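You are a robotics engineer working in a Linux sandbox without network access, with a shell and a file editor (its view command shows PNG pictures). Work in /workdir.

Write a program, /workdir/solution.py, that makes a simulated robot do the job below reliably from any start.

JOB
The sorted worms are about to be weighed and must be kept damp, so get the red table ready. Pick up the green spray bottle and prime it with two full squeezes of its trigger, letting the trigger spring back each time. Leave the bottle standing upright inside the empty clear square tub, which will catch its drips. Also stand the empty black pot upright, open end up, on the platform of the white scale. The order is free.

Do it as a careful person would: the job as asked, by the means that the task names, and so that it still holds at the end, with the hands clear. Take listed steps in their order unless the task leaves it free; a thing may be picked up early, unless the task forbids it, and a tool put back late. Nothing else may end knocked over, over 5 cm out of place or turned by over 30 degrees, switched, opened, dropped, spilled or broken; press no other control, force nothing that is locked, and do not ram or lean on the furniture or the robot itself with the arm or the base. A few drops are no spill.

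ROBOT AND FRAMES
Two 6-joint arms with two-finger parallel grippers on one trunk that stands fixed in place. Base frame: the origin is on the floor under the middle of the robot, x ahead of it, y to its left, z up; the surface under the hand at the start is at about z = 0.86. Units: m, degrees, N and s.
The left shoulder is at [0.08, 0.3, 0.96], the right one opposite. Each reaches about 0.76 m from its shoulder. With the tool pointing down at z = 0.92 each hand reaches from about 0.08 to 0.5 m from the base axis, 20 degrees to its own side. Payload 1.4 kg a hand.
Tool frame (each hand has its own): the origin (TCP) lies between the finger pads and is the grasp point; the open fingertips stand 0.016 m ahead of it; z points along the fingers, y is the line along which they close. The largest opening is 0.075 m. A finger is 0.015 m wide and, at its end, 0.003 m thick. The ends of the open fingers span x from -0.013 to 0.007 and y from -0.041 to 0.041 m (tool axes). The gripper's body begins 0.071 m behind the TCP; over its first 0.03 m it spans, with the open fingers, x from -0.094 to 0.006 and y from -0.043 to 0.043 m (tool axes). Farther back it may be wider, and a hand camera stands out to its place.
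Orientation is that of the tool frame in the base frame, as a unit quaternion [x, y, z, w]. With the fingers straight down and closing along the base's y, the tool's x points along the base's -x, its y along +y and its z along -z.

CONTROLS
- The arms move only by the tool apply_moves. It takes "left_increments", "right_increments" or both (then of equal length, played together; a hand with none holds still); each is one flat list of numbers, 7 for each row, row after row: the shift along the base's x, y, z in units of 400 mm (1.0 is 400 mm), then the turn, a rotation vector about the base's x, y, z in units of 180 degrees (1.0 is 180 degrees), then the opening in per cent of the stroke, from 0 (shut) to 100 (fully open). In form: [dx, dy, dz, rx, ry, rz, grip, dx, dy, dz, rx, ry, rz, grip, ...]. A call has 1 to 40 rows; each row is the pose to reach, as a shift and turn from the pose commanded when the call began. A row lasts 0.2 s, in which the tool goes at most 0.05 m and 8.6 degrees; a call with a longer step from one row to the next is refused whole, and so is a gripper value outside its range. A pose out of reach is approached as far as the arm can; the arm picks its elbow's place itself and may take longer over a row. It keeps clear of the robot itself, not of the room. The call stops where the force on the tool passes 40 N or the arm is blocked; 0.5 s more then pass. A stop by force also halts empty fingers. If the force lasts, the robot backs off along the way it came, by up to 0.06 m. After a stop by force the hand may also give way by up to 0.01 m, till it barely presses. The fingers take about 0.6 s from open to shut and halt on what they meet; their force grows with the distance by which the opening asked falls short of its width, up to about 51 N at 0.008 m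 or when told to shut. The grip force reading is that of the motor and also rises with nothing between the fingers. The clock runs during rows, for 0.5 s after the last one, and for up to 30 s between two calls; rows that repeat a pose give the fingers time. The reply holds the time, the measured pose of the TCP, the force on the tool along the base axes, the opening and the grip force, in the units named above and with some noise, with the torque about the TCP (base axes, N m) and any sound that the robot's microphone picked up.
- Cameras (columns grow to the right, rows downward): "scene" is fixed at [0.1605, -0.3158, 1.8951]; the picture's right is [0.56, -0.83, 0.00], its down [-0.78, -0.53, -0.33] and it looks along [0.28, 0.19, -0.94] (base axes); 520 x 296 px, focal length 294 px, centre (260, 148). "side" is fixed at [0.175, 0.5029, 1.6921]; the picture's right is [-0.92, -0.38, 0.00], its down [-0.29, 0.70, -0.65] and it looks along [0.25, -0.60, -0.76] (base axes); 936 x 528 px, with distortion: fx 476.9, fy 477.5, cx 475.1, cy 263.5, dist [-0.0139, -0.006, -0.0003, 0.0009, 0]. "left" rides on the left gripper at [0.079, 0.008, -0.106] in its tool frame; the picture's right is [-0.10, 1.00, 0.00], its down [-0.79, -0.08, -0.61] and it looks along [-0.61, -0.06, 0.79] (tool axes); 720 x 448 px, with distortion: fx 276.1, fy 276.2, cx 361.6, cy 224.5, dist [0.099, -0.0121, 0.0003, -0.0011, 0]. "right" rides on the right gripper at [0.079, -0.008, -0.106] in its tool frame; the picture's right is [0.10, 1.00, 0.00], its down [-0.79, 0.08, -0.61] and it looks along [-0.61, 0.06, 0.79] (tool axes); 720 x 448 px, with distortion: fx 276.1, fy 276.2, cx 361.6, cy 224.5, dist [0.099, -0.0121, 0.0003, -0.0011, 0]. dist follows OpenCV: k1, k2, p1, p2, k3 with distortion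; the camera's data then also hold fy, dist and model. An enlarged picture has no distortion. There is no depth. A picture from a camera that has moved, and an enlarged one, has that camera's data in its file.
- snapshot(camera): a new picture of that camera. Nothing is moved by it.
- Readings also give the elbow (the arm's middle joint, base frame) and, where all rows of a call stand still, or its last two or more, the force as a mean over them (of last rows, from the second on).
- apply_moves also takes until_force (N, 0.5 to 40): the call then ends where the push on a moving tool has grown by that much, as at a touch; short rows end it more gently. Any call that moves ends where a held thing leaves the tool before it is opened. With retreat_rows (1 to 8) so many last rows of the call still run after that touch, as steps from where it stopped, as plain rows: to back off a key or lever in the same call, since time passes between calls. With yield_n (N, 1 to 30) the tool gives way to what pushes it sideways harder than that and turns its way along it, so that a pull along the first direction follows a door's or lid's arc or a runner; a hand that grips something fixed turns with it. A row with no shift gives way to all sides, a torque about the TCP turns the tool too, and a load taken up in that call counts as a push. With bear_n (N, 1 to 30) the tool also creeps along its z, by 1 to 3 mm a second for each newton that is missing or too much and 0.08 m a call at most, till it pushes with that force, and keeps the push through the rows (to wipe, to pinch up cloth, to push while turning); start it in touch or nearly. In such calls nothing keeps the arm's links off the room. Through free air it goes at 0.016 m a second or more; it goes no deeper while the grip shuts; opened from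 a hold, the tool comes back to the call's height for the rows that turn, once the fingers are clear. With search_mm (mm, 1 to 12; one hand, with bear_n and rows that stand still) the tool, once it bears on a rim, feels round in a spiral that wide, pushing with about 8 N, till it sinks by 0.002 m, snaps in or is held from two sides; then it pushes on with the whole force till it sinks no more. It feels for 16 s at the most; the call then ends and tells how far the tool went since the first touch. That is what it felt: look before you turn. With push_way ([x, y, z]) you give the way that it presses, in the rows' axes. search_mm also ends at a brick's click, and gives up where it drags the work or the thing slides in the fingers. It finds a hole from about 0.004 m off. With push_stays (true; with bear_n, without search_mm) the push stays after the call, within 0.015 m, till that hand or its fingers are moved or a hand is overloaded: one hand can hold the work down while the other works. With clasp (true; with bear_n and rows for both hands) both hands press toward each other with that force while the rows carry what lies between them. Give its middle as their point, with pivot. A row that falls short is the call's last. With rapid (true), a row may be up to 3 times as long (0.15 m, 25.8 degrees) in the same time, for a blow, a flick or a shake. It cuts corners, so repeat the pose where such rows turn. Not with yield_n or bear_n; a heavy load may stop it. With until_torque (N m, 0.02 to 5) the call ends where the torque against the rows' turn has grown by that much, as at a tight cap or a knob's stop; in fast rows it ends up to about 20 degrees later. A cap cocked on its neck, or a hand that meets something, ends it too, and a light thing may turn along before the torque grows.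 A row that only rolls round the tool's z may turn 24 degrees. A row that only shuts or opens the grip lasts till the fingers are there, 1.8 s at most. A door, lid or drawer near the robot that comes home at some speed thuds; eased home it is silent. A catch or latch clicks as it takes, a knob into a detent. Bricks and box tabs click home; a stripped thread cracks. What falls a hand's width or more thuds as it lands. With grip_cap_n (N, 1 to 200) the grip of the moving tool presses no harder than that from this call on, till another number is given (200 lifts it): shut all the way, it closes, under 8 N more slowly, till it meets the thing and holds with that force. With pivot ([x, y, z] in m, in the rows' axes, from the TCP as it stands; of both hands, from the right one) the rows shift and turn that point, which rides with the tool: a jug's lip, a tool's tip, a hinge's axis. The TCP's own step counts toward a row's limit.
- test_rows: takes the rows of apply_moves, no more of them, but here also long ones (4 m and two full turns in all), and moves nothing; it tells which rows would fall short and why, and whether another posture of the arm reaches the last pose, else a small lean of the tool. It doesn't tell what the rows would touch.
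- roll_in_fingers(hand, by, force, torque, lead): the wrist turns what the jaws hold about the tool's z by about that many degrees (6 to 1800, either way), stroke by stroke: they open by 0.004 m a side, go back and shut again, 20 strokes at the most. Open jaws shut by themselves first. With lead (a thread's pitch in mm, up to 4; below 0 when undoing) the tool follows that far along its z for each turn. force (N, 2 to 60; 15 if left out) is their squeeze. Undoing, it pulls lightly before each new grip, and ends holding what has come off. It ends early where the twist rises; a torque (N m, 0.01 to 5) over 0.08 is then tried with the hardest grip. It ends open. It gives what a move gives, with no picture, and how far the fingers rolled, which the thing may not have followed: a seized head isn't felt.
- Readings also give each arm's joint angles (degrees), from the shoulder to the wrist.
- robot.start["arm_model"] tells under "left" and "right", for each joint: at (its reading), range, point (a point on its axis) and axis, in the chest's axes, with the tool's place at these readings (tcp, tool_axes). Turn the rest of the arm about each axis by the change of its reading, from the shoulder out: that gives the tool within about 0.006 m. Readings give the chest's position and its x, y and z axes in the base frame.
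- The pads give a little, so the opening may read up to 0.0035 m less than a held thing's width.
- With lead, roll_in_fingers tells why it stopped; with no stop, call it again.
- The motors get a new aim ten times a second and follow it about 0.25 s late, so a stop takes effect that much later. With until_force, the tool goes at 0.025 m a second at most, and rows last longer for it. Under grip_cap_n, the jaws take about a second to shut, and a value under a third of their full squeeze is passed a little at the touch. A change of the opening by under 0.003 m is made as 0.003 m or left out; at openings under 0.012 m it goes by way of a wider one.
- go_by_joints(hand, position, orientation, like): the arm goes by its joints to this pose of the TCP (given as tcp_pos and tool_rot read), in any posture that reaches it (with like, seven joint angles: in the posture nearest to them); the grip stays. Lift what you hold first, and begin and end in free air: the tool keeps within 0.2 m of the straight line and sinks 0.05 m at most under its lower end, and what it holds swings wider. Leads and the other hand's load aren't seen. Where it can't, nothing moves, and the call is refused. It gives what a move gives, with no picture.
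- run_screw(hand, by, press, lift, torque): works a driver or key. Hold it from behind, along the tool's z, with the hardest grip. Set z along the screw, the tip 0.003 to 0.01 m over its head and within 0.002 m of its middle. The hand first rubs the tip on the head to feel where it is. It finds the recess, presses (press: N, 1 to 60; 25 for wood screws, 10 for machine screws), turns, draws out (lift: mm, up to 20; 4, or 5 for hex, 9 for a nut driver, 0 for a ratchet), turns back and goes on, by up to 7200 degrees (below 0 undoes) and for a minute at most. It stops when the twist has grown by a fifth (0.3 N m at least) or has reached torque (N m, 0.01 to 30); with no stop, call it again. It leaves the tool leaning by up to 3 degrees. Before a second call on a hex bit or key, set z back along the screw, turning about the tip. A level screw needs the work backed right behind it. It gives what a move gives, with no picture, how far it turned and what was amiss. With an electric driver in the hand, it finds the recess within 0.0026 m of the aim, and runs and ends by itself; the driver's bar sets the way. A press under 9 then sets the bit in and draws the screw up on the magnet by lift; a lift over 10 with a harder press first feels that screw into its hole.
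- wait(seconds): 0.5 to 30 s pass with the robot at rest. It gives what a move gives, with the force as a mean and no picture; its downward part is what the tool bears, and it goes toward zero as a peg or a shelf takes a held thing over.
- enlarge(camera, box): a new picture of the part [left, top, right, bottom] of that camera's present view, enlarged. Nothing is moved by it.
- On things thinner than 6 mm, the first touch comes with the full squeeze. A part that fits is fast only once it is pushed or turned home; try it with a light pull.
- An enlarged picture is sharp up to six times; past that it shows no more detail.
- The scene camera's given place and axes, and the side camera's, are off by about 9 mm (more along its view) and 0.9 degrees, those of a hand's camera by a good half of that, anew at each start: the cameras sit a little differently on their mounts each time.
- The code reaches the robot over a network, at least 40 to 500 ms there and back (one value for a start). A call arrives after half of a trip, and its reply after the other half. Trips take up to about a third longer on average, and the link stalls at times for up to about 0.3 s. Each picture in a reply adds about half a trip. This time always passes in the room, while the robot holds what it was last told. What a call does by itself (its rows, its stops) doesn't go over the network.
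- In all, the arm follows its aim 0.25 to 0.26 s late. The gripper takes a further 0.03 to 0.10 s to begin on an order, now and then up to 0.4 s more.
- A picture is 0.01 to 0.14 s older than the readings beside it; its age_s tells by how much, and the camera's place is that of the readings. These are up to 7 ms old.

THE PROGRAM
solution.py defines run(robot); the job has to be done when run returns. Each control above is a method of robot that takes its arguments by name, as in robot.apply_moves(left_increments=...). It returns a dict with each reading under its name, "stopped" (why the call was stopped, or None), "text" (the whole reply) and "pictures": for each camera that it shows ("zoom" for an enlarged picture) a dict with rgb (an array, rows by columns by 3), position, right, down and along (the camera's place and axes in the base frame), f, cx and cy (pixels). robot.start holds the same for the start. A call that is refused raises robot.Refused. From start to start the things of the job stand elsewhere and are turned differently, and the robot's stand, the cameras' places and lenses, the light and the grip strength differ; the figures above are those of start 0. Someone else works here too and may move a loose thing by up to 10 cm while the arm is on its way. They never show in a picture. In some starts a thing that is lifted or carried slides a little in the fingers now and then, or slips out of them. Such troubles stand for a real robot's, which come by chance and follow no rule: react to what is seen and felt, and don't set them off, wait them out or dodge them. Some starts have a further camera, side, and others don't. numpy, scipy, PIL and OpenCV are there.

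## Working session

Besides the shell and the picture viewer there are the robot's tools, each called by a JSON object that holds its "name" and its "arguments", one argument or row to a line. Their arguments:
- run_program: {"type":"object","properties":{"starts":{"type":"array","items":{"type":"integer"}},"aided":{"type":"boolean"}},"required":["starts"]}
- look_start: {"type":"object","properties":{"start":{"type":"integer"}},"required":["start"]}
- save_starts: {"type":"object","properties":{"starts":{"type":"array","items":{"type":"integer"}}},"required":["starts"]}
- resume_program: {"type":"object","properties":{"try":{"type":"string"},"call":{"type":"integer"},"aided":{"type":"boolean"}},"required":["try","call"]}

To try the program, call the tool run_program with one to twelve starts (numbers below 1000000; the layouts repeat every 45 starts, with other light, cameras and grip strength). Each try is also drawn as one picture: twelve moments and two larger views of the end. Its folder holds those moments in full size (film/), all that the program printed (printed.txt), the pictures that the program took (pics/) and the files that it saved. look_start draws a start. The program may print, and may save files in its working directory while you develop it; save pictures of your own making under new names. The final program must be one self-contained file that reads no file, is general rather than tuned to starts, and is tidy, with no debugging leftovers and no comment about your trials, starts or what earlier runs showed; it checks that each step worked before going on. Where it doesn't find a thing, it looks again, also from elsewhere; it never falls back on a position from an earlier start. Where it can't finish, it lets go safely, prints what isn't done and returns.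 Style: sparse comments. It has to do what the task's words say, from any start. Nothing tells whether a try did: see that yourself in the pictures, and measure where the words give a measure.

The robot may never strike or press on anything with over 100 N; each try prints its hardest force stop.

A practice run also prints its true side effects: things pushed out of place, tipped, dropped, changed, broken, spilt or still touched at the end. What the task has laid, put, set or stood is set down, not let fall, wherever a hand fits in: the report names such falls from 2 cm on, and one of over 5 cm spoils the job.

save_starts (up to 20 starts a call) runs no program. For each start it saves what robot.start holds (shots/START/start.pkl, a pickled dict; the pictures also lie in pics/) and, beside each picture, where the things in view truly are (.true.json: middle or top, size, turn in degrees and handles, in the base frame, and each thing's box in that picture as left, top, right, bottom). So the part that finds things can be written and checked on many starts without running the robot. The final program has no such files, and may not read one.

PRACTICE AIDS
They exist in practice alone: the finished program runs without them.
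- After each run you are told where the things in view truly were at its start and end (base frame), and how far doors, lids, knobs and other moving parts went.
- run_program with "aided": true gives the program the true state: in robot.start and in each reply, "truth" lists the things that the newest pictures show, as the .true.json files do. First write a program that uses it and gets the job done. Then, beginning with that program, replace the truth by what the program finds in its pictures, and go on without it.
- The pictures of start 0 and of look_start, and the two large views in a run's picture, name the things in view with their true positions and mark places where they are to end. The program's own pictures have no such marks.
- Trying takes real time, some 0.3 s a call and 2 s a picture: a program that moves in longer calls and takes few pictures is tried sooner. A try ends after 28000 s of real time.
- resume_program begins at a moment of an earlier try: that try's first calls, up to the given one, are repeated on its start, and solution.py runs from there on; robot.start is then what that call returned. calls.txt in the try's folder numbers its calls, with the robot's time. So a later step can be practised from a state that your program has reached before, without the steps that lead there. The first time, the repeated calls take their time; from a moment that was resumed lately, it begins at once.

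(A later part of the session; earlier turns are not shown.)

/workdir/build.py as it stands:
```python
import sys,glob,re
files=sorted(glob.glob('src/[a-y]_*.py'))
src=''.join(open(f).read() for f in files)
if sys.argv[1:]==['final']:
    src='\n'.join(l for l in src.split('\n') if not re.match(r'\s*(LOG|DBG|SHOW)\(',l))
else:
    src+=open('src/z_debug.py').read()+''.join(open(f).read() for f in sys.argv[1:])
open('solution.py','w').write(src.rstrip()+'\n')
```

{"name": "run_program", "arguments": {
  "starts": [176,177,178,179,180,181,182,183,184,185,186,187]
}}

```text
start 176: the program ran to its end; ended at 295 s after 204 calls; force stops 0; side effects: none; picture: runs/052_start176/film.png
truly, at the start (base frame, m): water mister middle [0.692, -0.162, 0.972], turned 112.0 degrees; water mister trigger middle [0.704, -0.19, 1.04], turned to -0.0 degrees (shut 0.0, open 20.0); weigh tub top [0.514, -0.289, 0.864], turned -93.0 degrees; black pot middle [0.454, 0.336, 0.936], turned -180.0 degrees; scale platform top [0.477, 0.069, 0.889], turned -25.0 degrees; clear weighing tub middle [0.514, -0.289, 0.899], turned -93.0 degrees; scale power key middle [0.365, 0.02, 0.882], slid to -0.0 (shut 0.0, open 0.002); scale middle [0.467, 0.048, 0.875], turned -25.0 degrees; tare key middle [0.511, -0.049, 0.882], slid to -0.0 (shut 0.0, open 0.002)
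truly, at the end (base frame, m): water mister middle [0.519, -0.28, 0.976], turned -128.0 degrees; water mister trigger middle [0.538, -0.256, 1.044], turned to -0.0 degrees (shut 0.0, open 20.0); weigh tub top [0.514, -0.289, 0.864], turned -93.0 degrees; black pot middle [0.475, 0.08, 0.966], turned 150.0 degrees
truly, parts that move: water mister trigger turns from 0 (shut) to 20 (open) degrees: -0 at the start, -0 to 20 on the way, -0 at the end; scale power key slides from 0 (shut) to 2 (open) mm: -0 at the start, -0 to -0 on the way, -0 at the end; tare key slides from 0 (shut) to 2 (open) mm: -0 at the start, -0 to -0 on the way, -0 at the end; small lamp turns from -30 (shut) to 30 (open) degrees: 0 at the start, 0 to 0 on the way, 0 at the end
The job is done.

start 177: the program ran to its end; ended at 696 s after 411 calls; force stops 0; side effects: none; picture: runs/052_start177/film.png
truly, at the start (base frame, m): water mister middle [0.668, -0.107, 0.972], turned -67.0 degrees; water mister trigger middle [0.656, -0.079, 1.04], turned to -0.0 degrees (shut 0.0, open 20.0); weigh tub top [0.5, -0.358, 0.864], turned -9.0 degrees; black pot middle [0.525, 0.303, 0.936], turned -59.0 degrees; scale platform top [0.765, 0.174, 0.889], turned -6.0 degrees; clear weighing tub middle [0.5, -0.358, 0.899], turned -9.0 degrees; scale power key middle [0.675, 0.091, 0.882], slid to -0.0 (shut 0.0, open 0.002)
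truly, at the end (base frame, m): water mister middle [0.505, -0.363, 0.976], turned -152.0 degrees; water mister trigger middle [0.532, -0.349, 1.044], turned to -0.0 degrees (shut 0.0, open 20.0); weigh tub top [0.501, -0.358, 0.864], turned -9.0 degrees; black pot middle [0.786, 0.144, 0.966], turned -97.0 degrees; scale platform top [0.765, 0.174, 0.889], turned -6.0 degrees
truly, parts that move: water mister trigger turns from 0 (shut) to 20 (open) degrees: -0 at the start, -0 to 20 on the way, -0 at the end; scale power key slides from 0 (shut) to 2 (open) mm: -0 at the start, -0 to -0 on the way, -0 at the end; tare key slides from 0 (shut) to 2 (open) mm: -0 at the start, -0 to -0 on the way, -0 at the end; small lamp turns from -30 (shut) to 30 (open) degrees: 0 at the start, 0 to 0 on the way, 0 at the end; small lamp knob turns from 0 (shut) to 90 (open) degrees: 90 at the start, 90 to 90 on the way, 90 at the end
Setback: the right camera does not see the bottle where it was
Setback: no grasp of the pot is in reach
Setback: no grasp of the pot is in reach
Setback: no grasp of the pot is in reach
Setback: no grasp of the pot is in reach
Setback: no grasp of the pot is in reach
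Setback: no grasp of the pot is in reach
Setback: no grasp of the pot is in reach
Setback: no grasp of the pot is in reach
Setback: no grasp of the pot is in reach
Setback: no grasp of the pot is in reach
Setback: no grasp of the pot is in reach
Not done: stand the pot on the scale

start 178: the program ran to its end; ended at 356 s after 254 calls; force stops 0; side effects: black pot tipped; black pot was dropped, not set down; picture: runs/052_start178/film.png
truly, at the start (base frame, m): water mister middle [0.71, -0.11, 0.972], turned -92.0 degrees; water mister trigger middle [0.711, -0.079, 1.04], turned to -0.0 degrees (shut 0.0, open 20.0); weigh tub top [0.504, -0.191, 0.864], turned -31.0 degrees; black pot middle [0.485, 0.377, 0.936], turned 115.0 degrees; scale platform top [0.757, 0.077, 0.889], turned 100.0 degrees; clear weighing tub middle [0.504, -0.191, 0.899], turned -31.0 degrees
truly, at the end (base frame, m): water mister middle [0.522, -0.19, 0.976], turned -130.0 degrees; water mister trigger middle [0.542, -0.166, 1.044], turned to -0.0 degrees (shut 0.0, open 20.0); weigh tub top [0.505, -0.19, 0.864], turned -31.0 degrees; black pot middle [0.485, 0.883, 0.058], turned -152.0 degrees; scale platform top [0.757, 0.077, 0.889], turned 100.0 degrees
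truly, parts that move: water mister trigger turns from 0 (shut) to 20 (open) degrees: -0 at the start, -0 to 20 on the way, -0 at the end; scale power key slides from 0 (shut) to 2 (open) mm: -0 at the start, -0 to -0 on the way, -0 at the end; tare key slides from 0 (shut) to 2 (open) mm: -0 at the start, -0 to -0 on the way, -0 at the end; small lamp turns from -30 (shut) to 30 (open) degrees: 0 at the start, 0 to 0 on the way, 0 at the end; small lamp knob turns from 0 (shut) to 90 (open) degrees: 90 at the start, 90 to 90 on the way, 90 at the end
Setback: stopped in row 2 (right hand): the arm was blocked; the commanded pose is now the measured one
Setback: stopped in row 11 (left hand): the held thing left the tool; the commanded pose is now the measured one
Not found: pot
Not done: stand the pot on the scale

start 179: the program ran to its end; ended at 315 s after 180 calls; force stops 0; side effects: none; picture: runs/052_start179/film.png
truly, at the start (base frame, m): water mister middle [0.671, -0.084, 0.972], turned 109.0 degrees; water mister trigger middle [0.681, -0.113, 1.04], turned to -0.0 degrees (shut 0.0, open 20.0); weigh tub top [0.481, -0.261, 0.864], turned 132.0 degrees; black pot middle [0.451, 0.362, 0.936], turned 146.0 degrees; scale platform top [0.772, 0.118, 0.889], turned 155.0 degrees; clear weighing tub middle [0.481, -0.261, 0.899], turned 132.0 degrees; tare key middle [0.737, 0.236, 0.882], slid to -0.0 (shut 0.0, open 0.002); scale middle [0.782, 0.139, 0.875], turned 155.0 degrees
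truly, at the end (base frame, m): water mister middle [0.477, -0.248, 0.976], turned -137.0 degrees; water mister trigger middle [0.499, -0.227, 1.044], turned to -0.0 degrees (shut 0.0, open 20.0); weigh tub top [0.482, -0.261, 0.864], turned 132.0 degrees; black pot middle [0.748, 0.132, 0.966], turned 120.0 degrees; scale platform top [0.772, 0.118, 0.889], turned 155.0 degrees
truly, parts that move: water mister trigger turns from 0 (shut) to 20 (open) degrees: -0 at the start, -0 to 20 on the way, -0 at the end; tare key slides from 0 (shut) to 2 (open) mm: -0 at the start, -0 to -0 on the way, -0 at the end; scale power key slides from 0 (shut) to 2 (open) mm: -0 at the start, -0 to -0 on the way, -0 at the end; small lamp turns from -30 (shut) to 30 (open) degrees: 0 at the start, 0 to 0 on the way, 0 at the end; small lamp knob turns from 0 (shut) to 90 (open) degrees: 90 at the start, 90 to 90 on the way, 90 at the end
The job is done.

start 180: the program ran to its end; ended at 271 s after 195 calls; force stops 0; side effects: none; picture: runs/052_start180/film.png
truly, at the start (base frame, m): water mister middle [0.727, -0.163, 0.972], turned -95.0 degrees; water mister trigger middle [0.73, -0.132, 1.04], turned to -0.0 degrees (shut 0.0, open 20.0); weigh tub top [0.421, -0.44, 0.864], turned -55.0 degrees; black pot middle [0.512, 0.267, 0.936], turned -154.0 degrees; scale platform top [0.487, 0.019, 0.889], turned -61.0 degrees; clear weighing tub middle [0.421, -0.44, 0.899], turned -55.0 degrees; tare key middle [0.446, -0.097, 0.882], slid to -0.0 (shut 0.0, open 0.002); scale power key middle [0.367, 0.044, 0.882], slid to -0.0 (shut 0.0, open 0.002); scale middle [0.466, 0.007, 0.875], turned -61.0 degrees
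truly, at the end (base frame, m): water mister middle [0.431, -0.438, 0.976], turned -172.0 degrees; water mister trigger middle [0.461, -0.434, 1.044], turned to -0.0 degrees (shut 0.0, open 20.0); weigh tub top [0.421, -0.44, 0.864], turned -55.0 degrees; black pot middle [0.487, 0.021, 0.966], turned 170.0 degrees; scale platform top [0.487, 0.019, 0.889], turned -61.0 degrees; clear weighing tub middle [0.421, -0.44, 0.899], turned -55.0 degrees
truly, parts that move: water mister trigger turns from 0 (shut) to 20 (open) degrees: -0 at the start, -0 to 20 on the way, -0 at the end; tare key slides from 0 (shut) to 2 (open) mm: -0 at the start, -0 to -0 on the way, -0 at the end; scale power key slides from 0 (shut) to 2 (open) mm: -0 at the start, -0 to -0 on the way, -0 at the end; small lamp turns from -30 (shut) to 30 (open) degrees: 0 at the start, 0 to 0 on the way, 0 at the end; big lamp turns from -30 (shut) to 30 (open) degrees: -0 at the start, -0 to -0 on the way, -0 at the end
The job is done.

start 181: the program ran to its end; ended at 272 s after 193 calls; force stops 0; side effects: none; picture: runs/052_start181/film.png
truly, at the start (base frame, m): water mister middle [0.824, -0.174, 0.972], turned -100.0 degrees; water mister trigger middle [0.83, -0.143, 1.04], turned to -0.0 degrees (shut 0.0, open 20.0); weigh tub top [0.535, -0.436, 0.864], turned 11.0 degrees; black pot middle [0.481, 0.341, 0.936], turned -45.0 degrees; scale platform top [0.713, 0.089, 0.889], turned 105.0 degrees; clear weighing tub middle [0.535, -0.436, 0.899], turned 11.0 degrees
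truly, at the end (base frame, m): water mister middle [0.534, -0.43, 0.976], turned -150.0 degrees; water mister trigger middle [0.561, -0.415, 1.044], turned to -0.0 degrees (shut 0.0, open 20.0); weigh tub top [0.535, -0.436, 0.864], turned 11.0 degrees; black pot middle [0.714, 0.086, 0.966], turned -97.0 degrees; scale platform top [0.713, 0.089, 0.889], turned 105.0 degrees
truly, parts that move: water mister trigger turns from 0 (shut) to 20 (open) degrees: -0 at the start, -0 to 20 on the way, -0 at the end; scale power key slides from 0 (shut) to 2 (open) mm: -0 at the start, -0 to -0 on the way, -0 at the end; tare key slides from 0 (shut) to 2 (open) mm: -0 at the start, -0 to -0 on the way, -0 at the end; small lamp turns from -30 (shut) to 30 (open) degrees: 0 at the start, 0 to 0 on the way, 0 at the end; small lamp knob turns from 0 (shut) to 90 (open) degrees: 90 at the start, 90 to 90 on the way, 90 at the end
The job is done.

start 182: the program ran to its end; ended at 429 s after 224 calls; force stops 0; side effects: none; picture: runs/052_start182/film.png
truly, at the start (base frame, m): water mister middle [0.821, -0.161, 0.972], turned -67.0 degrees; water mister trigger middle [0.809, -0.133, 1.04], turned to -0.0 degrees (shut 0.0, open 20.0); weigh tub top [0.522, -0.243, 0.864], turned 109.0 degrees; black pot middle [0.439, 0.328, 0.936], turned -95.0 degrees; scale platform top [0.587, 0.07, 0.889], turned 22.0 degrees; scale middle [0.596, 0.047, 0.875], turned 22.0 degrees; clear weighing tub middle [0.522, -0.243, 0.899], turned 109.0 degrees; scale power key middle [0.547, -0.047, 0.882], slid to -0.0 (shut 0.0, open 0.002); tare key middle [0.697, 0.015, 0.882], slid to -0.0 (shut 0.0, open 0.002)
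truly, at the end (base frame, m): water mister middle [0.535, -0.244, 0.976], turned -128.0 degrees; water mister trigger middle [0.553, -0.219, 1.044], turned to -0.0 degrees (shut 0.0, open 20.0); black pot middle [0.591, 0.066, 0.966], turned -125.0 degrees; scale platform top [0.587, 0.07, 0.889], turned 22.0 degrees
truly, parts that move: water mister trigger turns from 0 (shut) to 20 (open) degrees: -0 at the start, -0 to 20 on the way, -0 at the end; scale power key slides from 0 (shut) to 2 (open) mm: -0 at the start, -0 to -0 on the way, -0 at the end; tare key slides from 0 (shut) to 2 (open) mm: -0 at the start, -0 to -0 on the way, -0 at the end; small lamp turns from -30 (shut) to 30 (open) degrees: 0 at the start, 0 to 0 on the way, 0 at the end; small lamp knob turns from 0 (shut) to 90 (open) degrees: 90 at the start, 90 to 90 on the way, 90 at the end
The job is done.

start 183: the program ran to its end; ended at 486 s after 267 calls; force stops 0; side effects: mister tipped; weigh tub was pushed out of place; mister was dropped, not set down; picture: runs/052_start183/film.png
truly, at the start (base frame, m): water mister middle [0.744, -0.107, 0.972], turned 8.0 degrees; water mister trigger middle [0.713, -0.111, 1.04], turned to -0.0 degrees (shut 0.0, open 20.0); weigh tub top [0.462, -0.33, 0.864], turned -96.0 degrees; black pot middle [0.383, 0.167, 0.936], turned 9.0 degrees; scale platform top [0.652, 0.076, 0.889], turned 98.0 degrees; clear weighing tub middle [0.462, -0.33, 0.899], turned -96.0 degrees
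truly, at the end (base frame, m): water mister middle [0.529, -0.433, 0.927], turned -139.0 degrees; water mister trigger middle [0.593, -0.461, 0.953], turned to -0.0 degrees (shut 0.0, open 20.0); black pot middle [0.66, 0.077, 0.966], turned -52.0 degrees; scale platform top [0.652, 0.076, 0.889], turned 98.0 degrees
truly, parts that move: water mister trigger turns from 0 (shut) to 20 (open) degrees: -0 at the start, -0 to 20 on the way, -0 at the end; scale power key slides from 0 (shut) to 2 (open) mm: -0 at the start, -0 to -0 on the way, -0 at the end; small lamp turns from -30 (shut) to 30 (open) degrees: 0 at the start, 0 to 0 on the way, 0 at the end; tare key slides from 0 (shut) to 2 (open) mm: -0 at the start, -0 to -0 on the way, -0 at the end
Setback: stopped in row 9 (right hand): the held thing left the tool; the commanded pose is now the measured one
Not found: bottle
Not done: stand the bottle in the tub

start 184: the program ran to its end; ended at 284 s after 203 calls; force stops 0; side effects: none; picture: runs/052_start184/film.png
truly, at the start (base frame, m): water mister middle [0.624, -0.137, 0.972], turned 107.0 degrees; water mister trigger middle [0.633, -0.167, 1.04], turned to -0.0 degrees (shut 0.0, open 20.0); weigh tub top [0.571, -0.307, 0.864], turned 86.0 degrees; black pot middle [0.458, 0.278, 0.936], turned -85.0 degrees; scale platform top [0.698, 0.123, 0.889], turned -1.0 degrees; clear weighing tub middle [0.571, -0.307, 0.899], turned 86.0 degrees; scale power key middle [0.615, 0.033, 0.882], slid to -0.0 (shut 0.0, open 0.002); scale middle [0.698, 0.1, 0.875], turned -1.0 degrees
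truly, at the end (base frame, m): water mister middle [0.573, -0.293, 0.976], turned -129.0 degrees; water mister trigger middle [0.592, -0.269, 1.044], turned to -0.0 degrees (shut 0.0, open 20.0); black pot middle [0.711, 0.114, 0.966], turned -136.0 degrees
truly, parts that move: water mister trigger turns from 0 (shut) to 20 (open) degrees: -0 at the start, -0 to 20 on the way, -0 at the end; scale power key slides from 0 (shut) to 2 (open) mm: -0 at the start, -0 to -0 on the way, -0 at the end; tare key slides from 0 (shut) to 2 (open) mm: -0 at the start, -0 to -0 on the way, -0 at the end; small lamp turns from -30 (shut) to 30 (open) degrees: 0 at the start, 0 to 0 on the way, 0 at the end; small lamp knob turns from 0 (shut) to 90 (open) degrees: 90 at the start, 90 to 90 on the way, 90 at the end; big lamp turns from -30 (shut) to 30 (open) degrees: -0 at the start, -0 to -0 on the way, -0 at the end
The job is done.

start 185: the program ran to its end; ended at 278 s after 183 calls; force stops 0; side effects: none; picture: runs/052_start185/film.png
truly, at the start (base frame, m): water mister middle [0.626, -0.136, 0.972], turned 75.0 degrees; water mister trigger middle [0.618, -0.166, 1.04], turned to -0.0 degrees (shut 0.0, open 20.0); weigh tub top [0.391, -0.211, 0.864], turned 142.0 degrees; black pot middle [0.413, 0.162, 0.936], turned 82.0 degrees; scale platform top [0.641, 0.07, 0.889], turned 150.0 degrees; clear weighing tub middle [0.391, -0.211, 0.899], turned 142.0 degrees; tare key middle [0.617, 0.191, 0.882], slid to -0.0 (shut 0.0, open 0.002); scale middle [0.653, 0.091, 0.875], turned 150.0 degrees; scale power key middle [0.757, 0.11, 0.882], slid to -0.0 (shut 0.0, open 0.002)
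truly, at the end (base frame, m): water mister middle [0.411, -0.201, 0.976], turned -128.0 degrees; water mister trigger middle [0.43, -0.177, 1.044], turned to -0.0 degrees (shut 0.0, open 20.0); black pot middle [0.649, 0.067, 0.966], turned 33.0 degrees
truly, parts that move: water mister trigger turns from 0 (shut) to 20 (open) degrees: -0 at the start, -0 to 20 on the way, -0 at the end; tare key slides from 0 (shut) to 2 (open) mm: -0 at the start, -0 to -0 on the way, -0 at the end; scale power key slides from 0 (shut) to 2 (open) mm: -0 at the start, -0 to -0 on the way, -0 at the end; small lamp turns from -30 (shut) to 30 (open) degrees: 0 at the start, 0 to 0 on the way, 0 at the end; big lamp turns from -30 (shut) to 30 (open) degrees: -0 at the start, -0 to -0 on the way, -0 at the end
The job is done.

start 186: the program ran to its end; ended at 365 s after 202 calls; force stops 0; side effects: none; picture: runs/052_start186/film.png
truly, at the start (base frame, m): water mister middle [0.653, -0.07, 0.972], turned -39.0 degrees; water mister trigger middle [0.63, -0.05, 1.04], turned to -0.0 degrees (shut 0.0, open 20.0); weigh tub top [0.512, -0.291, 0.864], turned 109.0 degrees; black pot middle [0.443, 0.186, 0.936], turned 96.0 degrees; scale platform top [0.778, 0.149, 0.889], turned -99.0 degrees; clear weighing tub middle [0.512, -0.291, 0.899], turned 109.0 degrees; scale power key middle [0.699, 0.243, 0.882], slid to -0.0 (shut 0.0, open 0.002); tare key middle [0.674, 0.083, 0.882], slid to -0.0 (shut 0.0, open 0.002)
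truly, at the end (base frame, m): water mister middle [0.511, -0.287, 0.976], turned -137.0 degrees; water mister trigger middle [0.533, -0.266, 1.044], turned to -0.0 degrees (shut 0.0, open 20.0); weigh tub top [0.513, -0.291, 0.864], turned 109.0 degrees; black pot middle [0.76, 0.159, 0.966], turned 64.0 degrees
truly, parts that move: water mister trigger turns from 0 (shut) to 20 (open) degrees: -0 at the start, -0 to 20 on the way, -0 at the end; scale power key slides from 0 (shut) to 2 (open) mm: -0 at the start, -0 to -0 on the way, -0 at the end; tare key slides from 0 (shut) to 2 (open) mm: -0 at the start, -0 to -0 on the way, -0 at the end; small lamp turns from -30 (shut) to 30 (open) degrees: 0 at the start, 0 to 0 on the way, 0 at the end
The job is done.

start 187: the program ran to its end; ended at 292 s after 180 calls; force stops 0; side effects: none; picture: runs/052_start187/film.png
truly, at the start (base frame, m): water mister middle [0.571, -0.08, 0.972], turned 127.0 degrees; water mister trigger middle [0.589, -0.104, 1.04], turned to -0.0 degrees (shut 0.0, open 20.0); weigh tub top [0.374, -0.199, 0.864], turned -12.0 degrees; black pot middle [0.429, 0.246, 0.936], turned 49.0 degrees; scale platform top [0.628, 0.213, 0.889], turned 79.0 degrees; clear weighing tub middle [0.374, -0.199, 0.899], turned -12.0 degrees; scale middle [0.651, 0.209, 0.875], turned 79.0 degrees; tare key middle [0.734, 0.276, 0.882], slid to -0.0 (shut 0.0, open 0.002); scale power key middle [0.704, 0.117, 0.882], slid to -0.0 (shut 0.0, open 0.002)
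truly, at the end (base frame, m): water mister middle [0.384, -0.206, 0.976], turned -139.0 degrees; water mister trigger middle [0.407, -0.186, 1.044], turned to -0.0 degrees (shut 0.0, open 20.0); weigh tub top [0.374, -0.198, 0.864], turned -12.0 degrees; black pot middle [0.635, 0.216, 0.966], turned 36.0 degrees
truly, parts that move: water mister trigger turns from 0 (shut) to 20 (open) degrees: -0 at the start, -0 to 20 on the way, -0 at the end; tare key slides from 0 (shut) to 2 (open) mm: -0 at the start, -0 to -0 on the way, -0 at the end; scale power key slides from 0 (shut) to 2 (open) mm: -0 at the start, -0 to -0 on the way, -0 at the end; small lamp turns from -30 (shut) to 30 (open) degrees: 0 at the start, 0 to 0 on the way, 0 at the end; big lamp turns from -30 (shut) to 30 (open) degrees: -0 at the start, -0 to -0 on the way, -0 at the end; small lamp knob turns from 0 (shut) to 90 (open) degrees: 90 at the start, 90 to 90 on the way, 90 at the end
The job is done.
```

View /workdir/runs/052_start183/film.png

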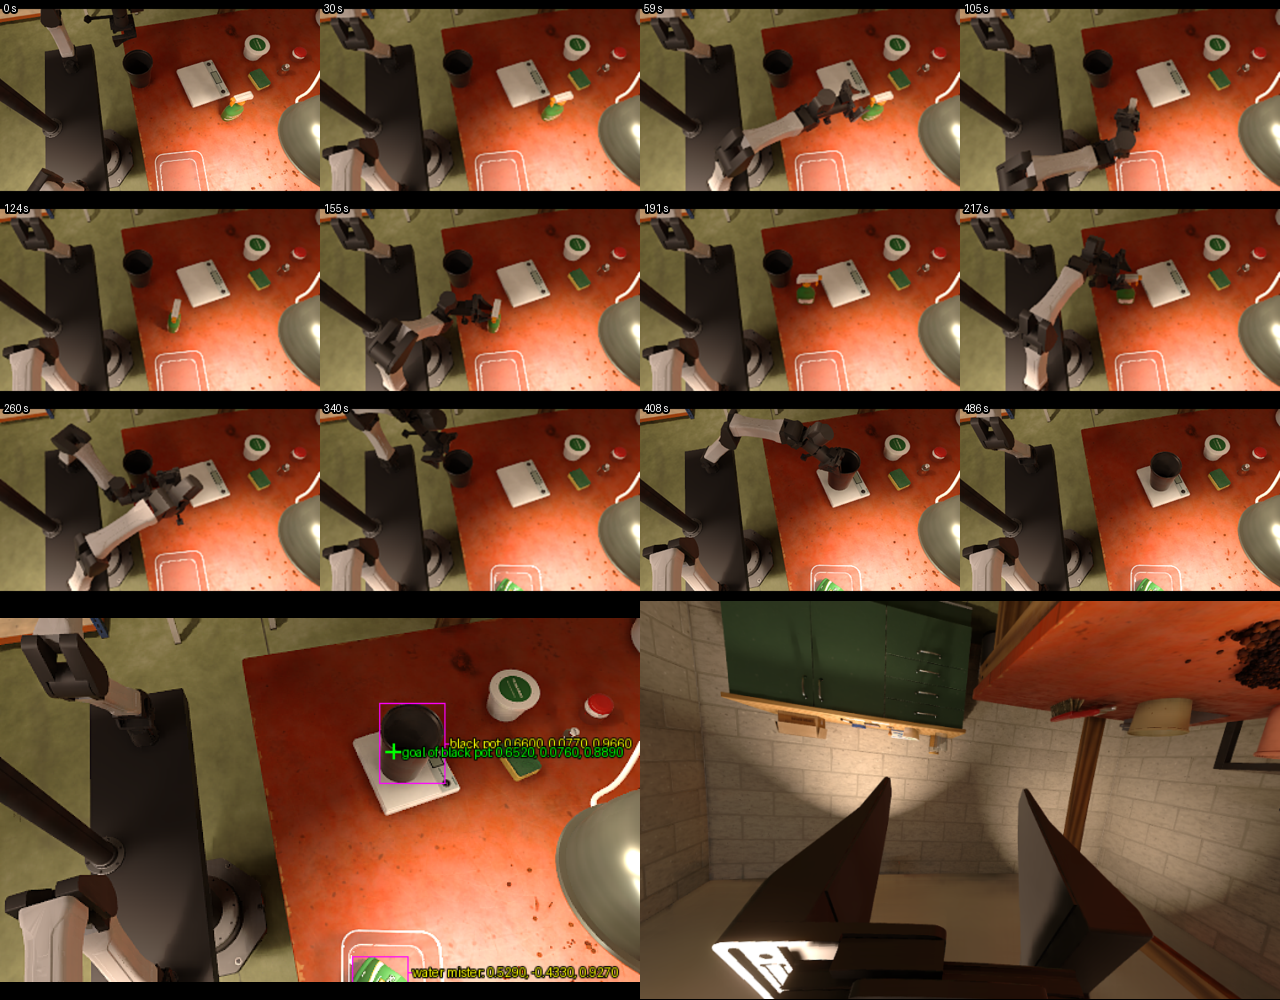

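View /workdir/runs/052_start178/film.png

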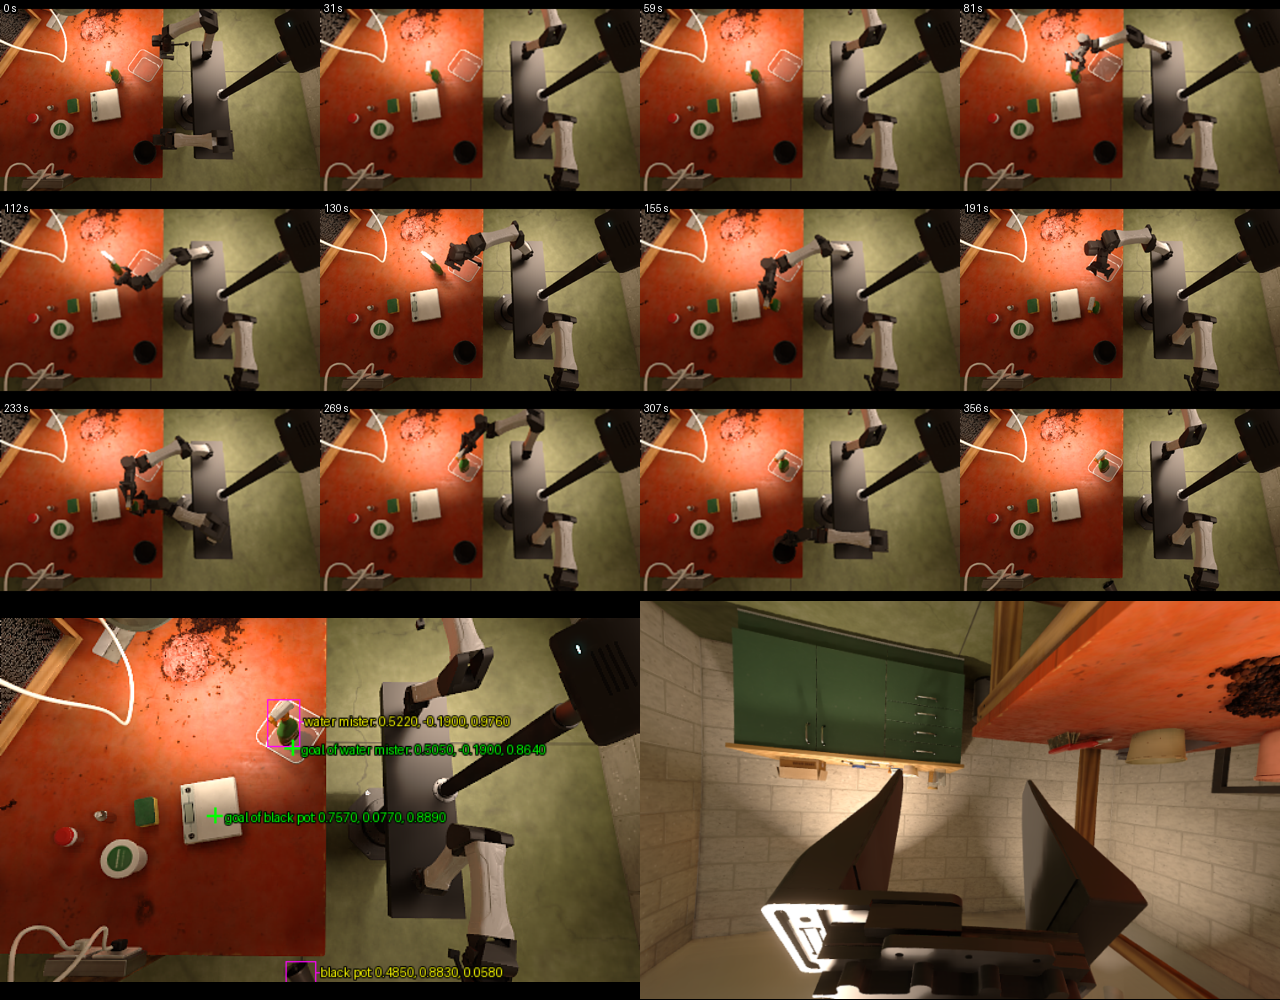

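```bash
cd /workdir; cat src/z_debug.py; cat runs/052_start183/calls.txt | cut -c1-160 | sed -n 120,175p
```

```text
np.set_printoptions(precision=1,suppress=True,linewidth=200)
_S=dict(n=0,t=0,calls=0,truth={})
def LOG(arm,part,reply):
    _S['t']=reply.get('time',_S['t'])
    if part is not None:
        import pickle
        _S.setdefault('moves',[]).append(dict(t=_S['t'],hand=arm.hand,aim=arm.joints(part[-1])[0],read=arm.joints(arm.pose)[0],pose=arm.pose,goal=arm.goal,w=arm.weight,load=len(arm.load),force=np.array(reply[arm.hand+'_ft_force']),torque=reply[arm.hand+'_wrist_torque'],trim=arm.trim,opening=arm.opening,n=len(part),lever=(arm.pose[:3,3]-arm.skeleton(arm.joints(arm.pose)[0])[:3])@spin('z',arm.joints(arm.pose)[0][0])[:,0]))
        pickle.dump(_S['moves'],open('moves.pkl','wb'))
    if 'out of reach' in reply['text']: print('  OUT OF REACH',[l for l in reply['text'].split('\n') if 'reach' in l][:1])
    if reply.get('stopped'): print('  STOPPED',reply['stopped'])
    for l in reply['text'].split('\n'):
        if not any(l.startswith(k) for k in('time','left','right','chest')) and l.strip() and part is not None: print('  TEXT',l[:200])
    for t in reply.get('truth',None) or []:
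        if t['name'] in('water mister','black pot') and part is None:
            new=(t.get('centre'),t.get('yaw'),t.get('tilt'),t.get('foot_top_z'))
            if _S['truth'].get(t['name'])!=new: print('    truth',t['name'][:5],*new)
            _S['truth'][t['name']]=new
def tilt(T): return np.degrees(np.arccos(np.clip(T[2, 2], -1, 1)))
def _fmt(a):
    if isinstance(a,dict): return '{'+' '.join(f'{k}:{_fmt(v)}' for k,v in a.items())+'}'
    if isinstance(a,np.ndarray) and a.shape==(4,4): return f'({a[0,3]:.3f},{a[1,3]:.3f},{a[2,3]:.3f} y{bearing(a[:,0]):.0f} t{tilt(a):.0f})'
    if isinstance(a,Grasp): return f'z{a.pose[2,3]:.3f} a{wrap(bearing(a.pose[:,1])-90):.0f} p{-np.degrees(np.arcsin(a.pose[2,2])):.0f}'
    if isinstance(a,float): return f'{a:.4g}'
    return str(a)
def DBG(*a): print(f"{_S['t']:.0f}s",*map(_fmt,a),flush=True)
_init=View.__init__
def _keep(self,picture,pose=None): _init(self,picture,pose); self.picture=picture
View.__init__=_keep
def SHOW(tag,view,name,T,match,expected,spread=None,pivot=None):
    shape=POT_CLOSE if name=='pot' and spread else THINGS[name].shape; _S['n']+=1
    import pickle
    pickle.dump(dict(tag=tag,picture={**view.picture,'rgb':cv2.imencode('.jpg',view.picture['rgb'],[1,97])[1]},pose=view.pose,name=name,T=T,match=match,expected=expected,spread=spread,pivot=pivot),open(f"v{_S['n']:03d}.pkl",'wb'))
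    im=(255*np.clip(view.rgb[:,:,::-1]/255,0,1)**.7).astype(np.uint8).copy()
    if T is not None:
        X,n,c=shape.outline(view,T,4)
        for u in view.project(apply(T,X)):
            if abs(u).max()<5000: cv2.circle(im,tuple(np.round(u).astype(int).tolist()),1,(255,255,0),-1)
    if tag.startswith('track'): im=im[::-1,::-1].copy()
    im=cv2.resize(im,(520,320),interpolation=cv2.INTER_AREA)
    cv2.putText(im,f"{_S['n']} {_S['t']:.0f}s {tag} {name} {match:.2f}",(4,18),0,.6,(0,255,255),2)
    cv2.imwrite(f"v{_S['n']:03d}_{tag.split()[0]}.jpg",im)
    print(f"   #{_S['n']} {tag} {name} {match:.2f} {_fmt(T)} d{offset(expected,T)[:3]*1000}")
_run=run
def run(robot):
    import io,contextlib,traceback,sys
    with open('log.txt','w') as f, contextlib.redirect_stdout(f):
        try: _run(robot)
        except Exception: traceback.print_exc(file=f)
    print(open('log.txt').read().strip().split('\n')[-1][-200:])
120 232.7 s apply_moves
121 233.0 s snapshot
122 236.6 s apply_moves
123 236.9 s snapshot
124 238.6 s apply_moves
125 239.8 s apply_moves
126 246.6 s apply_moves
127 247.0 s snapshot
128 249.6 s apply_moves
129 249.9 s snapshot
130 252.3 s apply_moves
131 253.5 s apply_moves
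132 253.9 s snapshot
133 255.8 s apply_moves
134 257.5 s apply_moves
135 258.7 s apply_moves
136 260.0 s apply_moves
137 261.2 s apply_moves
138 262.4 s apply_moves
139 263.7 s apply_moves
140 264.9 s apply_moves
141 266.2 s apply_moves
142 267.4 s apply_moves
143 267.8 s snapshot
144 269.8 s apply_moves
145 270.1 s snapshot
146 272.6 s apply_moves
147 274.2 s apply_moves
148 275.7 s apply_moves
149 278.6 s apply_moves
150 286.8 s apply_moves
151 287.1 s snapshot
152 287.9 s snapshot
153 288.4 s enlarge
154 289.3 s snapshot
155 289.8 s enlarge
156 297.1 s apply_moves
157 297.5 s snapshot
158 298.2 s snapshot
159 298.7 s snapshot
160 300.9 s apply_moves
161 302.6 s apply_moves
162 305.8 s apply_moves
163 307.1 s apply_moves
164 307.5 s snapshot
165 310.6 s apply_moves
166 311.7 s go_by_joints
167 312.7 s go_by_joints
168 314.6 s apply_moves
169 317.2 s apply_moves
170 322.8 s apply_moves
171 323.1 s snapshot
172 324.0 s enlarge
173 324.6 s enlarge
174 325.3 s enlarge
175 326.6 s enlarge
```

```bash
cd /workdir
python3 build.py; cat runs/052_start178/calls.txt | cut -c1-160 | sed -n 185,254p | awk '{printf "%s | ", $0} END {print ""}'
```

```text
185 284.8 s enlarge | 186 290.0 s apply_moves | 187 290.1 s snapshot | 188 290.5 s snapshot | 189 290.6 s enlarge | 190 290.8 s snapshot | 191 291.0 s enlarge | 192 296.5 s apply_moves | 193 296.6 s snapshot | 194 297.9 s apply_moves | 195 298.9 s apply_moves | 196 300.9 s apply_moves | 197 301.9 s apply_moves | 198 301.9 s snapshot | 199 304.0 s apply_moves | 200 304.1 s snapshot | 201 306.8 s apply_moves | 202 306.9 s snapshot | 203 307.7 s snapshot | 204 307.8 s enlarge | 205 308.2 s snapshot | 206 308.3 s enlarge | 207 312.3 s apply_moves | 208 313.1 s go_by_joints | 209 313.8 s go_by_joints | 210 315.4 s apply_moves | 211 317.4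 s apply_moves | 212 322.7 s apply_moves | 213 322.7 s snapshot | 214 323.1 s enlarge | 215 323.4 s enlarge | 216 323.5 s enlarge | 217 323.6 s enlarge | 218 323.9 s enlarge | 219 324.3 s enlarge | 220 324.4 s snapshot | 221 324.9 s enlarge | 222 325.3 s enlarge | 223 325.5 s enlarge | 224 325.6 s enlarge | 225 326.0 s enlarge | 226 326.4 s enlarge | 227 327.9 s enlarge | 228 328.0 s enlarge | 229 328.2 s enlarge | 230 330.1 s enlarge | 231 330.3 s enlarge | 232 330.4 s enlarge | 233 335.4 s apply_moves | 234 335.5 s snapshot | 235 335.7 s enlarge | 236 335.8 s enlarge | 237 337.8 s apply_moves | 238 337.9 s snapshot | 239 338.1 s enlarge | 240 338.5 s enlarge | 241 340.5 s apply_moves | 242 340.6 s snapshot | 243 343.5 s apply_moves | 244 348.3 s apply_moves | 245 348.4 s snapshot | 246 348.6 s enlarge | 247 348.7 s enlarge | 248 348.9 s enlarge | 249 350.9 s apply_moves | 250 351.0 s snapshot | 251 351.2 s enlarge | 252 353.2 s apply_moves | 253 353.3 s snapshot | 254 356.2 s apply_moves | 
```

{"name": "run_program", "arguments": {
  "starts": [177,178,183],
  "aided": true
}}

```text
start 177: the program ran to its end; ended at 351 s after 187 calls; force stops 0; side effects: none; picture: runs/053_start177/film.png
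truly, at the start (base frame, m): water mister middle [0.668, -0.107, 0.972], turned -67.0 degrees; water mister trigger middle [0.656, -0.079, 1.04], turned to -0.0 degrees (shut 0.0, open 20.0); weigh tub top [0.5, -0.358, 0.864], turned -9.0 degrees; black pot middle [0.525, 0.303, 0.936], turned -59.0 degrees; scale platform top [0.765, 0.174, 0.889], turned -6.0 degrees; clear weighing tub middle [0.5, -0.358, 0.899], turned -9.0 degrees; scale power key middle [0.675, 0.091, 0.882], slid to -0.0 (shut 0.0, open 0.002)
truly, at the end (base frame, m): water mister middle [0.51, -0.36, 0.976], turned -151.0 degrees; water mister trigger middle [0.537, -0.345, 1.044], turned to -0.0 degrees (shut 0.0, open 20.0); weigh tub top [0.501, -0.358, 0.864], turned -9.0 degrees; black pot middle [0.764, 0.171, 0.966], turned -105.0 degrees; scale platform top [0.765, 0.174, 0.889], turned -6.0 degrees
truly, parts that move: water mister trigger turns from 0 (shut) to 20 (open) degrees: -0 at the start, -0 to 20 on the way, -0 at the end; scale power key slides from 0 (shut) to 2 (open) mm: -0 at the start, -0 to -0 on the way, -0 at the end; tare key slides from 0 (shut) to 2 (open) mm: -0 at the start, -0 to -0 on the way, -0 at the end; small lamp turns from -30 (shut) to 30 (open) degrees: 0 at the start, 0 to 0 on the way, 0 at the end; small lamp knob turns from 0 (shut) to 90 (open) degrees: 90 at the start, 90 to 90 on the way, 90 at the end
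The job is done.

start 178: the program ran to its end; ended at 292 s after 199 calls; force stops 0; side effects: none; picture: runs/053_start178/film.png
truly, at the start (base frame, m): water mister middle [0.71, -0.11, 0.972], turned -92.0 degrees; water mister trigger middle [0.711, -0.079, 1.04], turned to -0.0 degrees (shut 0.0, open 20.0); weigh tub top [0.504, -0.191, 0.864], turned -31.0 degrees; black pot middle [0.485, 0.377, 0.936], turned 115.0 degrees; scale platform top [0.757, 0.077, 0.889], turned 100.0 degrees; clear weighing tub middle [0.504, -0.191, 0.899], turned -31.0 degrees
truly, at the end (base frame, m): water mister middle [0.52, -0.168, 0.976], turned -131.0 degrees; water mister trigger middle [0.54, -0.144, 1.044], turned to -0.0 degrees (shut 0.0, open 20.0); weigh tub top [0.505, -0.19, 0.864], turned -31.0 degrees; black pot middle [0.762, 0.089, 0.966], turned 47.0 degrees; scale platform top [0.757, 0.077, 0.889], turned 100.0 degrees
truly, parts that move: water mister trigger turns from 0 (shut) to 20 (open) degrees: -0 at the start, -0 to 20 on the way, -0 at the end; scale power key slides from 0 (shut) to 2 (open) mm: -0 at the start, -0 to -0 on the way, -0 at the end; tare key slides from 0 (shut) to 2 (open) mm: -0 at the start, -0 to -0 on the way, -0 at the end; small lamp turns from -30 (shut) to 30 (open) degrees: 0 at the start, 0 to 0 on the way, 0 at the end
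The job is done.

start 183: the program ran to its end; ended at 403 s after 231 calls; force stops 0; side effects: none; picture: runs/053_start183/film.png
truly, at the start (base frame, m): water mister middle [0.744, -0.107, 0.972], turned 8.0 degrees; water mister trigger middle [0.713, -0.111, 1.04], turned to -0.0 degrees (shut 0.0, open 20.0); weigh tub top [0.462, -0.33, 0.864], turned -96.0 degrees; black pot middle [0.383, 0.167, 0.936], turned 9.0 degrees; scale platform top [0.652, 0.076, 0.889], turned 98.0 degrees; clear weighing tub middle [0.462, -0.33, 0.899], turned -96.0 degrees
truly, at the end (base frame, m): water mister middle [0.471, -0.343, 0.976], turned -139.0 degrees; water mister trigger middle [0.494, -0.323, 1.044], turned to -0.0 degrees (shut 0.0, open 20.0); weigh tub top [0.462, -0.33, 0.864], turned -96.0 degrees; black pot middle [0.653, 0.081, 0.966], turned -43.0 degrees
truly, parts that move: water mister trigger turns from 0 (shut) to 20 (open) degrees: -0 at the start, -0 to 20 on the way, -0 at the end; scale power key slides from 0 (shut) to 2 (open) mm: -0 at the start, -0 to -0 on the way, -0 at the end; small lamp turns from -30 (shut) to 30 (open) degrees: 0 at the start, 0 to 0 on the way, 0 at the end; tare key slides from 0 (shut) to 2 (open) mm: -0 at the start, -0 to -0 on the way, -0 at the end
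The job is done.
```

```bash
cd /workdir && ls runs/052_start183/pics | grep -v json | tr '\n' ' '; cat mp.py; ls runs/052_start183/film; cat runs/052_start183/printed.txt
```

```text
000_left.png 000_right.png 000_scene.png 000_side.png 004_left.png 008_right.png 009_scene.png 010_zoom.png 011_zoom.png 012_zoom.png 013_zoom.png 015_side.png 016_zoom.png 017_zoom.png 018_zoom.png 020_zoom.png 023_right.png 024_scene.png 025_zoom.png 026_side.png 027_zoom.png 030_right.png 036_right.png 048_right.png 050_right.png 051_scene.png 052_zoom.png 053_side.png 054_zoom.png 057_right.png 068_scene.png 069_zoom.png 070_zoom.png 071_zoom.png 072_zoom.png 073_side.png 074_zoom.png 075_zoom.png 076_zoom.png 078_zoom.png 081_right.png 082_scene.png 083_zoom.png 084_side.png 085_zoom.png 088_right.png 092_right.png 095_right.png 096_scene.png 097_zoom.png 098_side.png 099_zoom.png 102_right.png 112_scene.png 113_zoom.png 114_zoom.png 115_zoom.png 116_zoom.png 117_side.png 118_zoom.png 119_zoom.png 120_zoom.png 121_zoom.png 124_right.png 125_scene.png 126_zoom.png 127_side.png 128_zoom.png 130_right.png 134_right.png 137_right.png 138_scene.png 139_zoom.png 140_side.png 141_zoom.png 144_right.png 146_right.png 151_left.png 153_left.png 156_left.png 168_left.png 170_left.png 177_right.png 178_scene.png 179_zoom.png 180_side.png 181_zoom.png 183_right.png 184_scene.png 185_side.png 190_right.png 198_scene.png 199_zoom.png 200_zoom.png 201_zoom.png 202_zoom.png 203_zoom.png 204_zoom.png 205_zoom.png 206_zoom.png 207_side.png 208_zoom.png 209_zoom.png 210_zoom.png 211_zoom.png 213_left.png 216_left.png 218_left.png 221_right.png 224_right.png 225_zoom.png 226_zoom.png 228_right.png 231_left.png 232_scene.png 233_zoom.png 234_side.png 235_zoom.png 237_left.png 242_left.png 244_left.png 246_left.png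 247_scene.png 248_zoom.png 249_side.png 250_zoom.png 252_left.png 253_scene.png 254_zoom.png 255_side.png 256_zoom.png 261_left.png 271_scene.png 272_zoom.png 273_zoom.png 274_zoom.png 275_zoom.png 276_zoom.png 277_zoom.png 278_side.png 279_zoom.png 280_zoom.png 281_zoom.png 283_left.png 285_left.png 287_left.png 291_right.png 293_right.png 294_zoom.png 295_zoom.png 297_right.png import sys,glob,cv2,numpy as np
run=sys.argv[1]; ids=[int(i) for i in sys.argv[2].split(',')]; cols=int(sys.argv[3]) if len(sys.argv)>3 else 3
ims=[]
for i in ids:
    f=glob.glob(f'runs/{run}/pics/{i:03d}_*.png')[0]; im=cv2.imread(f)
    if 'left' in f or 'right' in f: im=im[::-1,::-1]
    im=cv2.resize((255*(im/255)**.7).astype(np.uint8),(500,312),interpolation=cv2.INTER_AREA); cv2.putText(im,f.split('/')[-1],(4,18),0,.6,(0,255,255),2); ims.append(im)
while len(ims)%cols: ims.append(ims[0]*0)
cv2.imwrite('view/m.jpg',np.vstack([np.hstack(ims[i:i+cols]) for i in range(0,len(ims),cols)]))
00_0s.png
01_30s.png
02_59s.png
03_105s.png
04_124s.png
05_155s.png
06_191s.png
07_217s.png
08_260s.png
09_340s.png
10_408s.png
11_486s.png
Setback: stopped in row 9 (right hand): the held thing left the tool; the commanded pose is now the measured one
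Not found: bottle
Not done: stand the bottle in the tub
```

```bash
cd /workdir && python3 mp.py 052_start183 177,178,180,183,184,185,190,198,207 3
```

```text
(no output)
```

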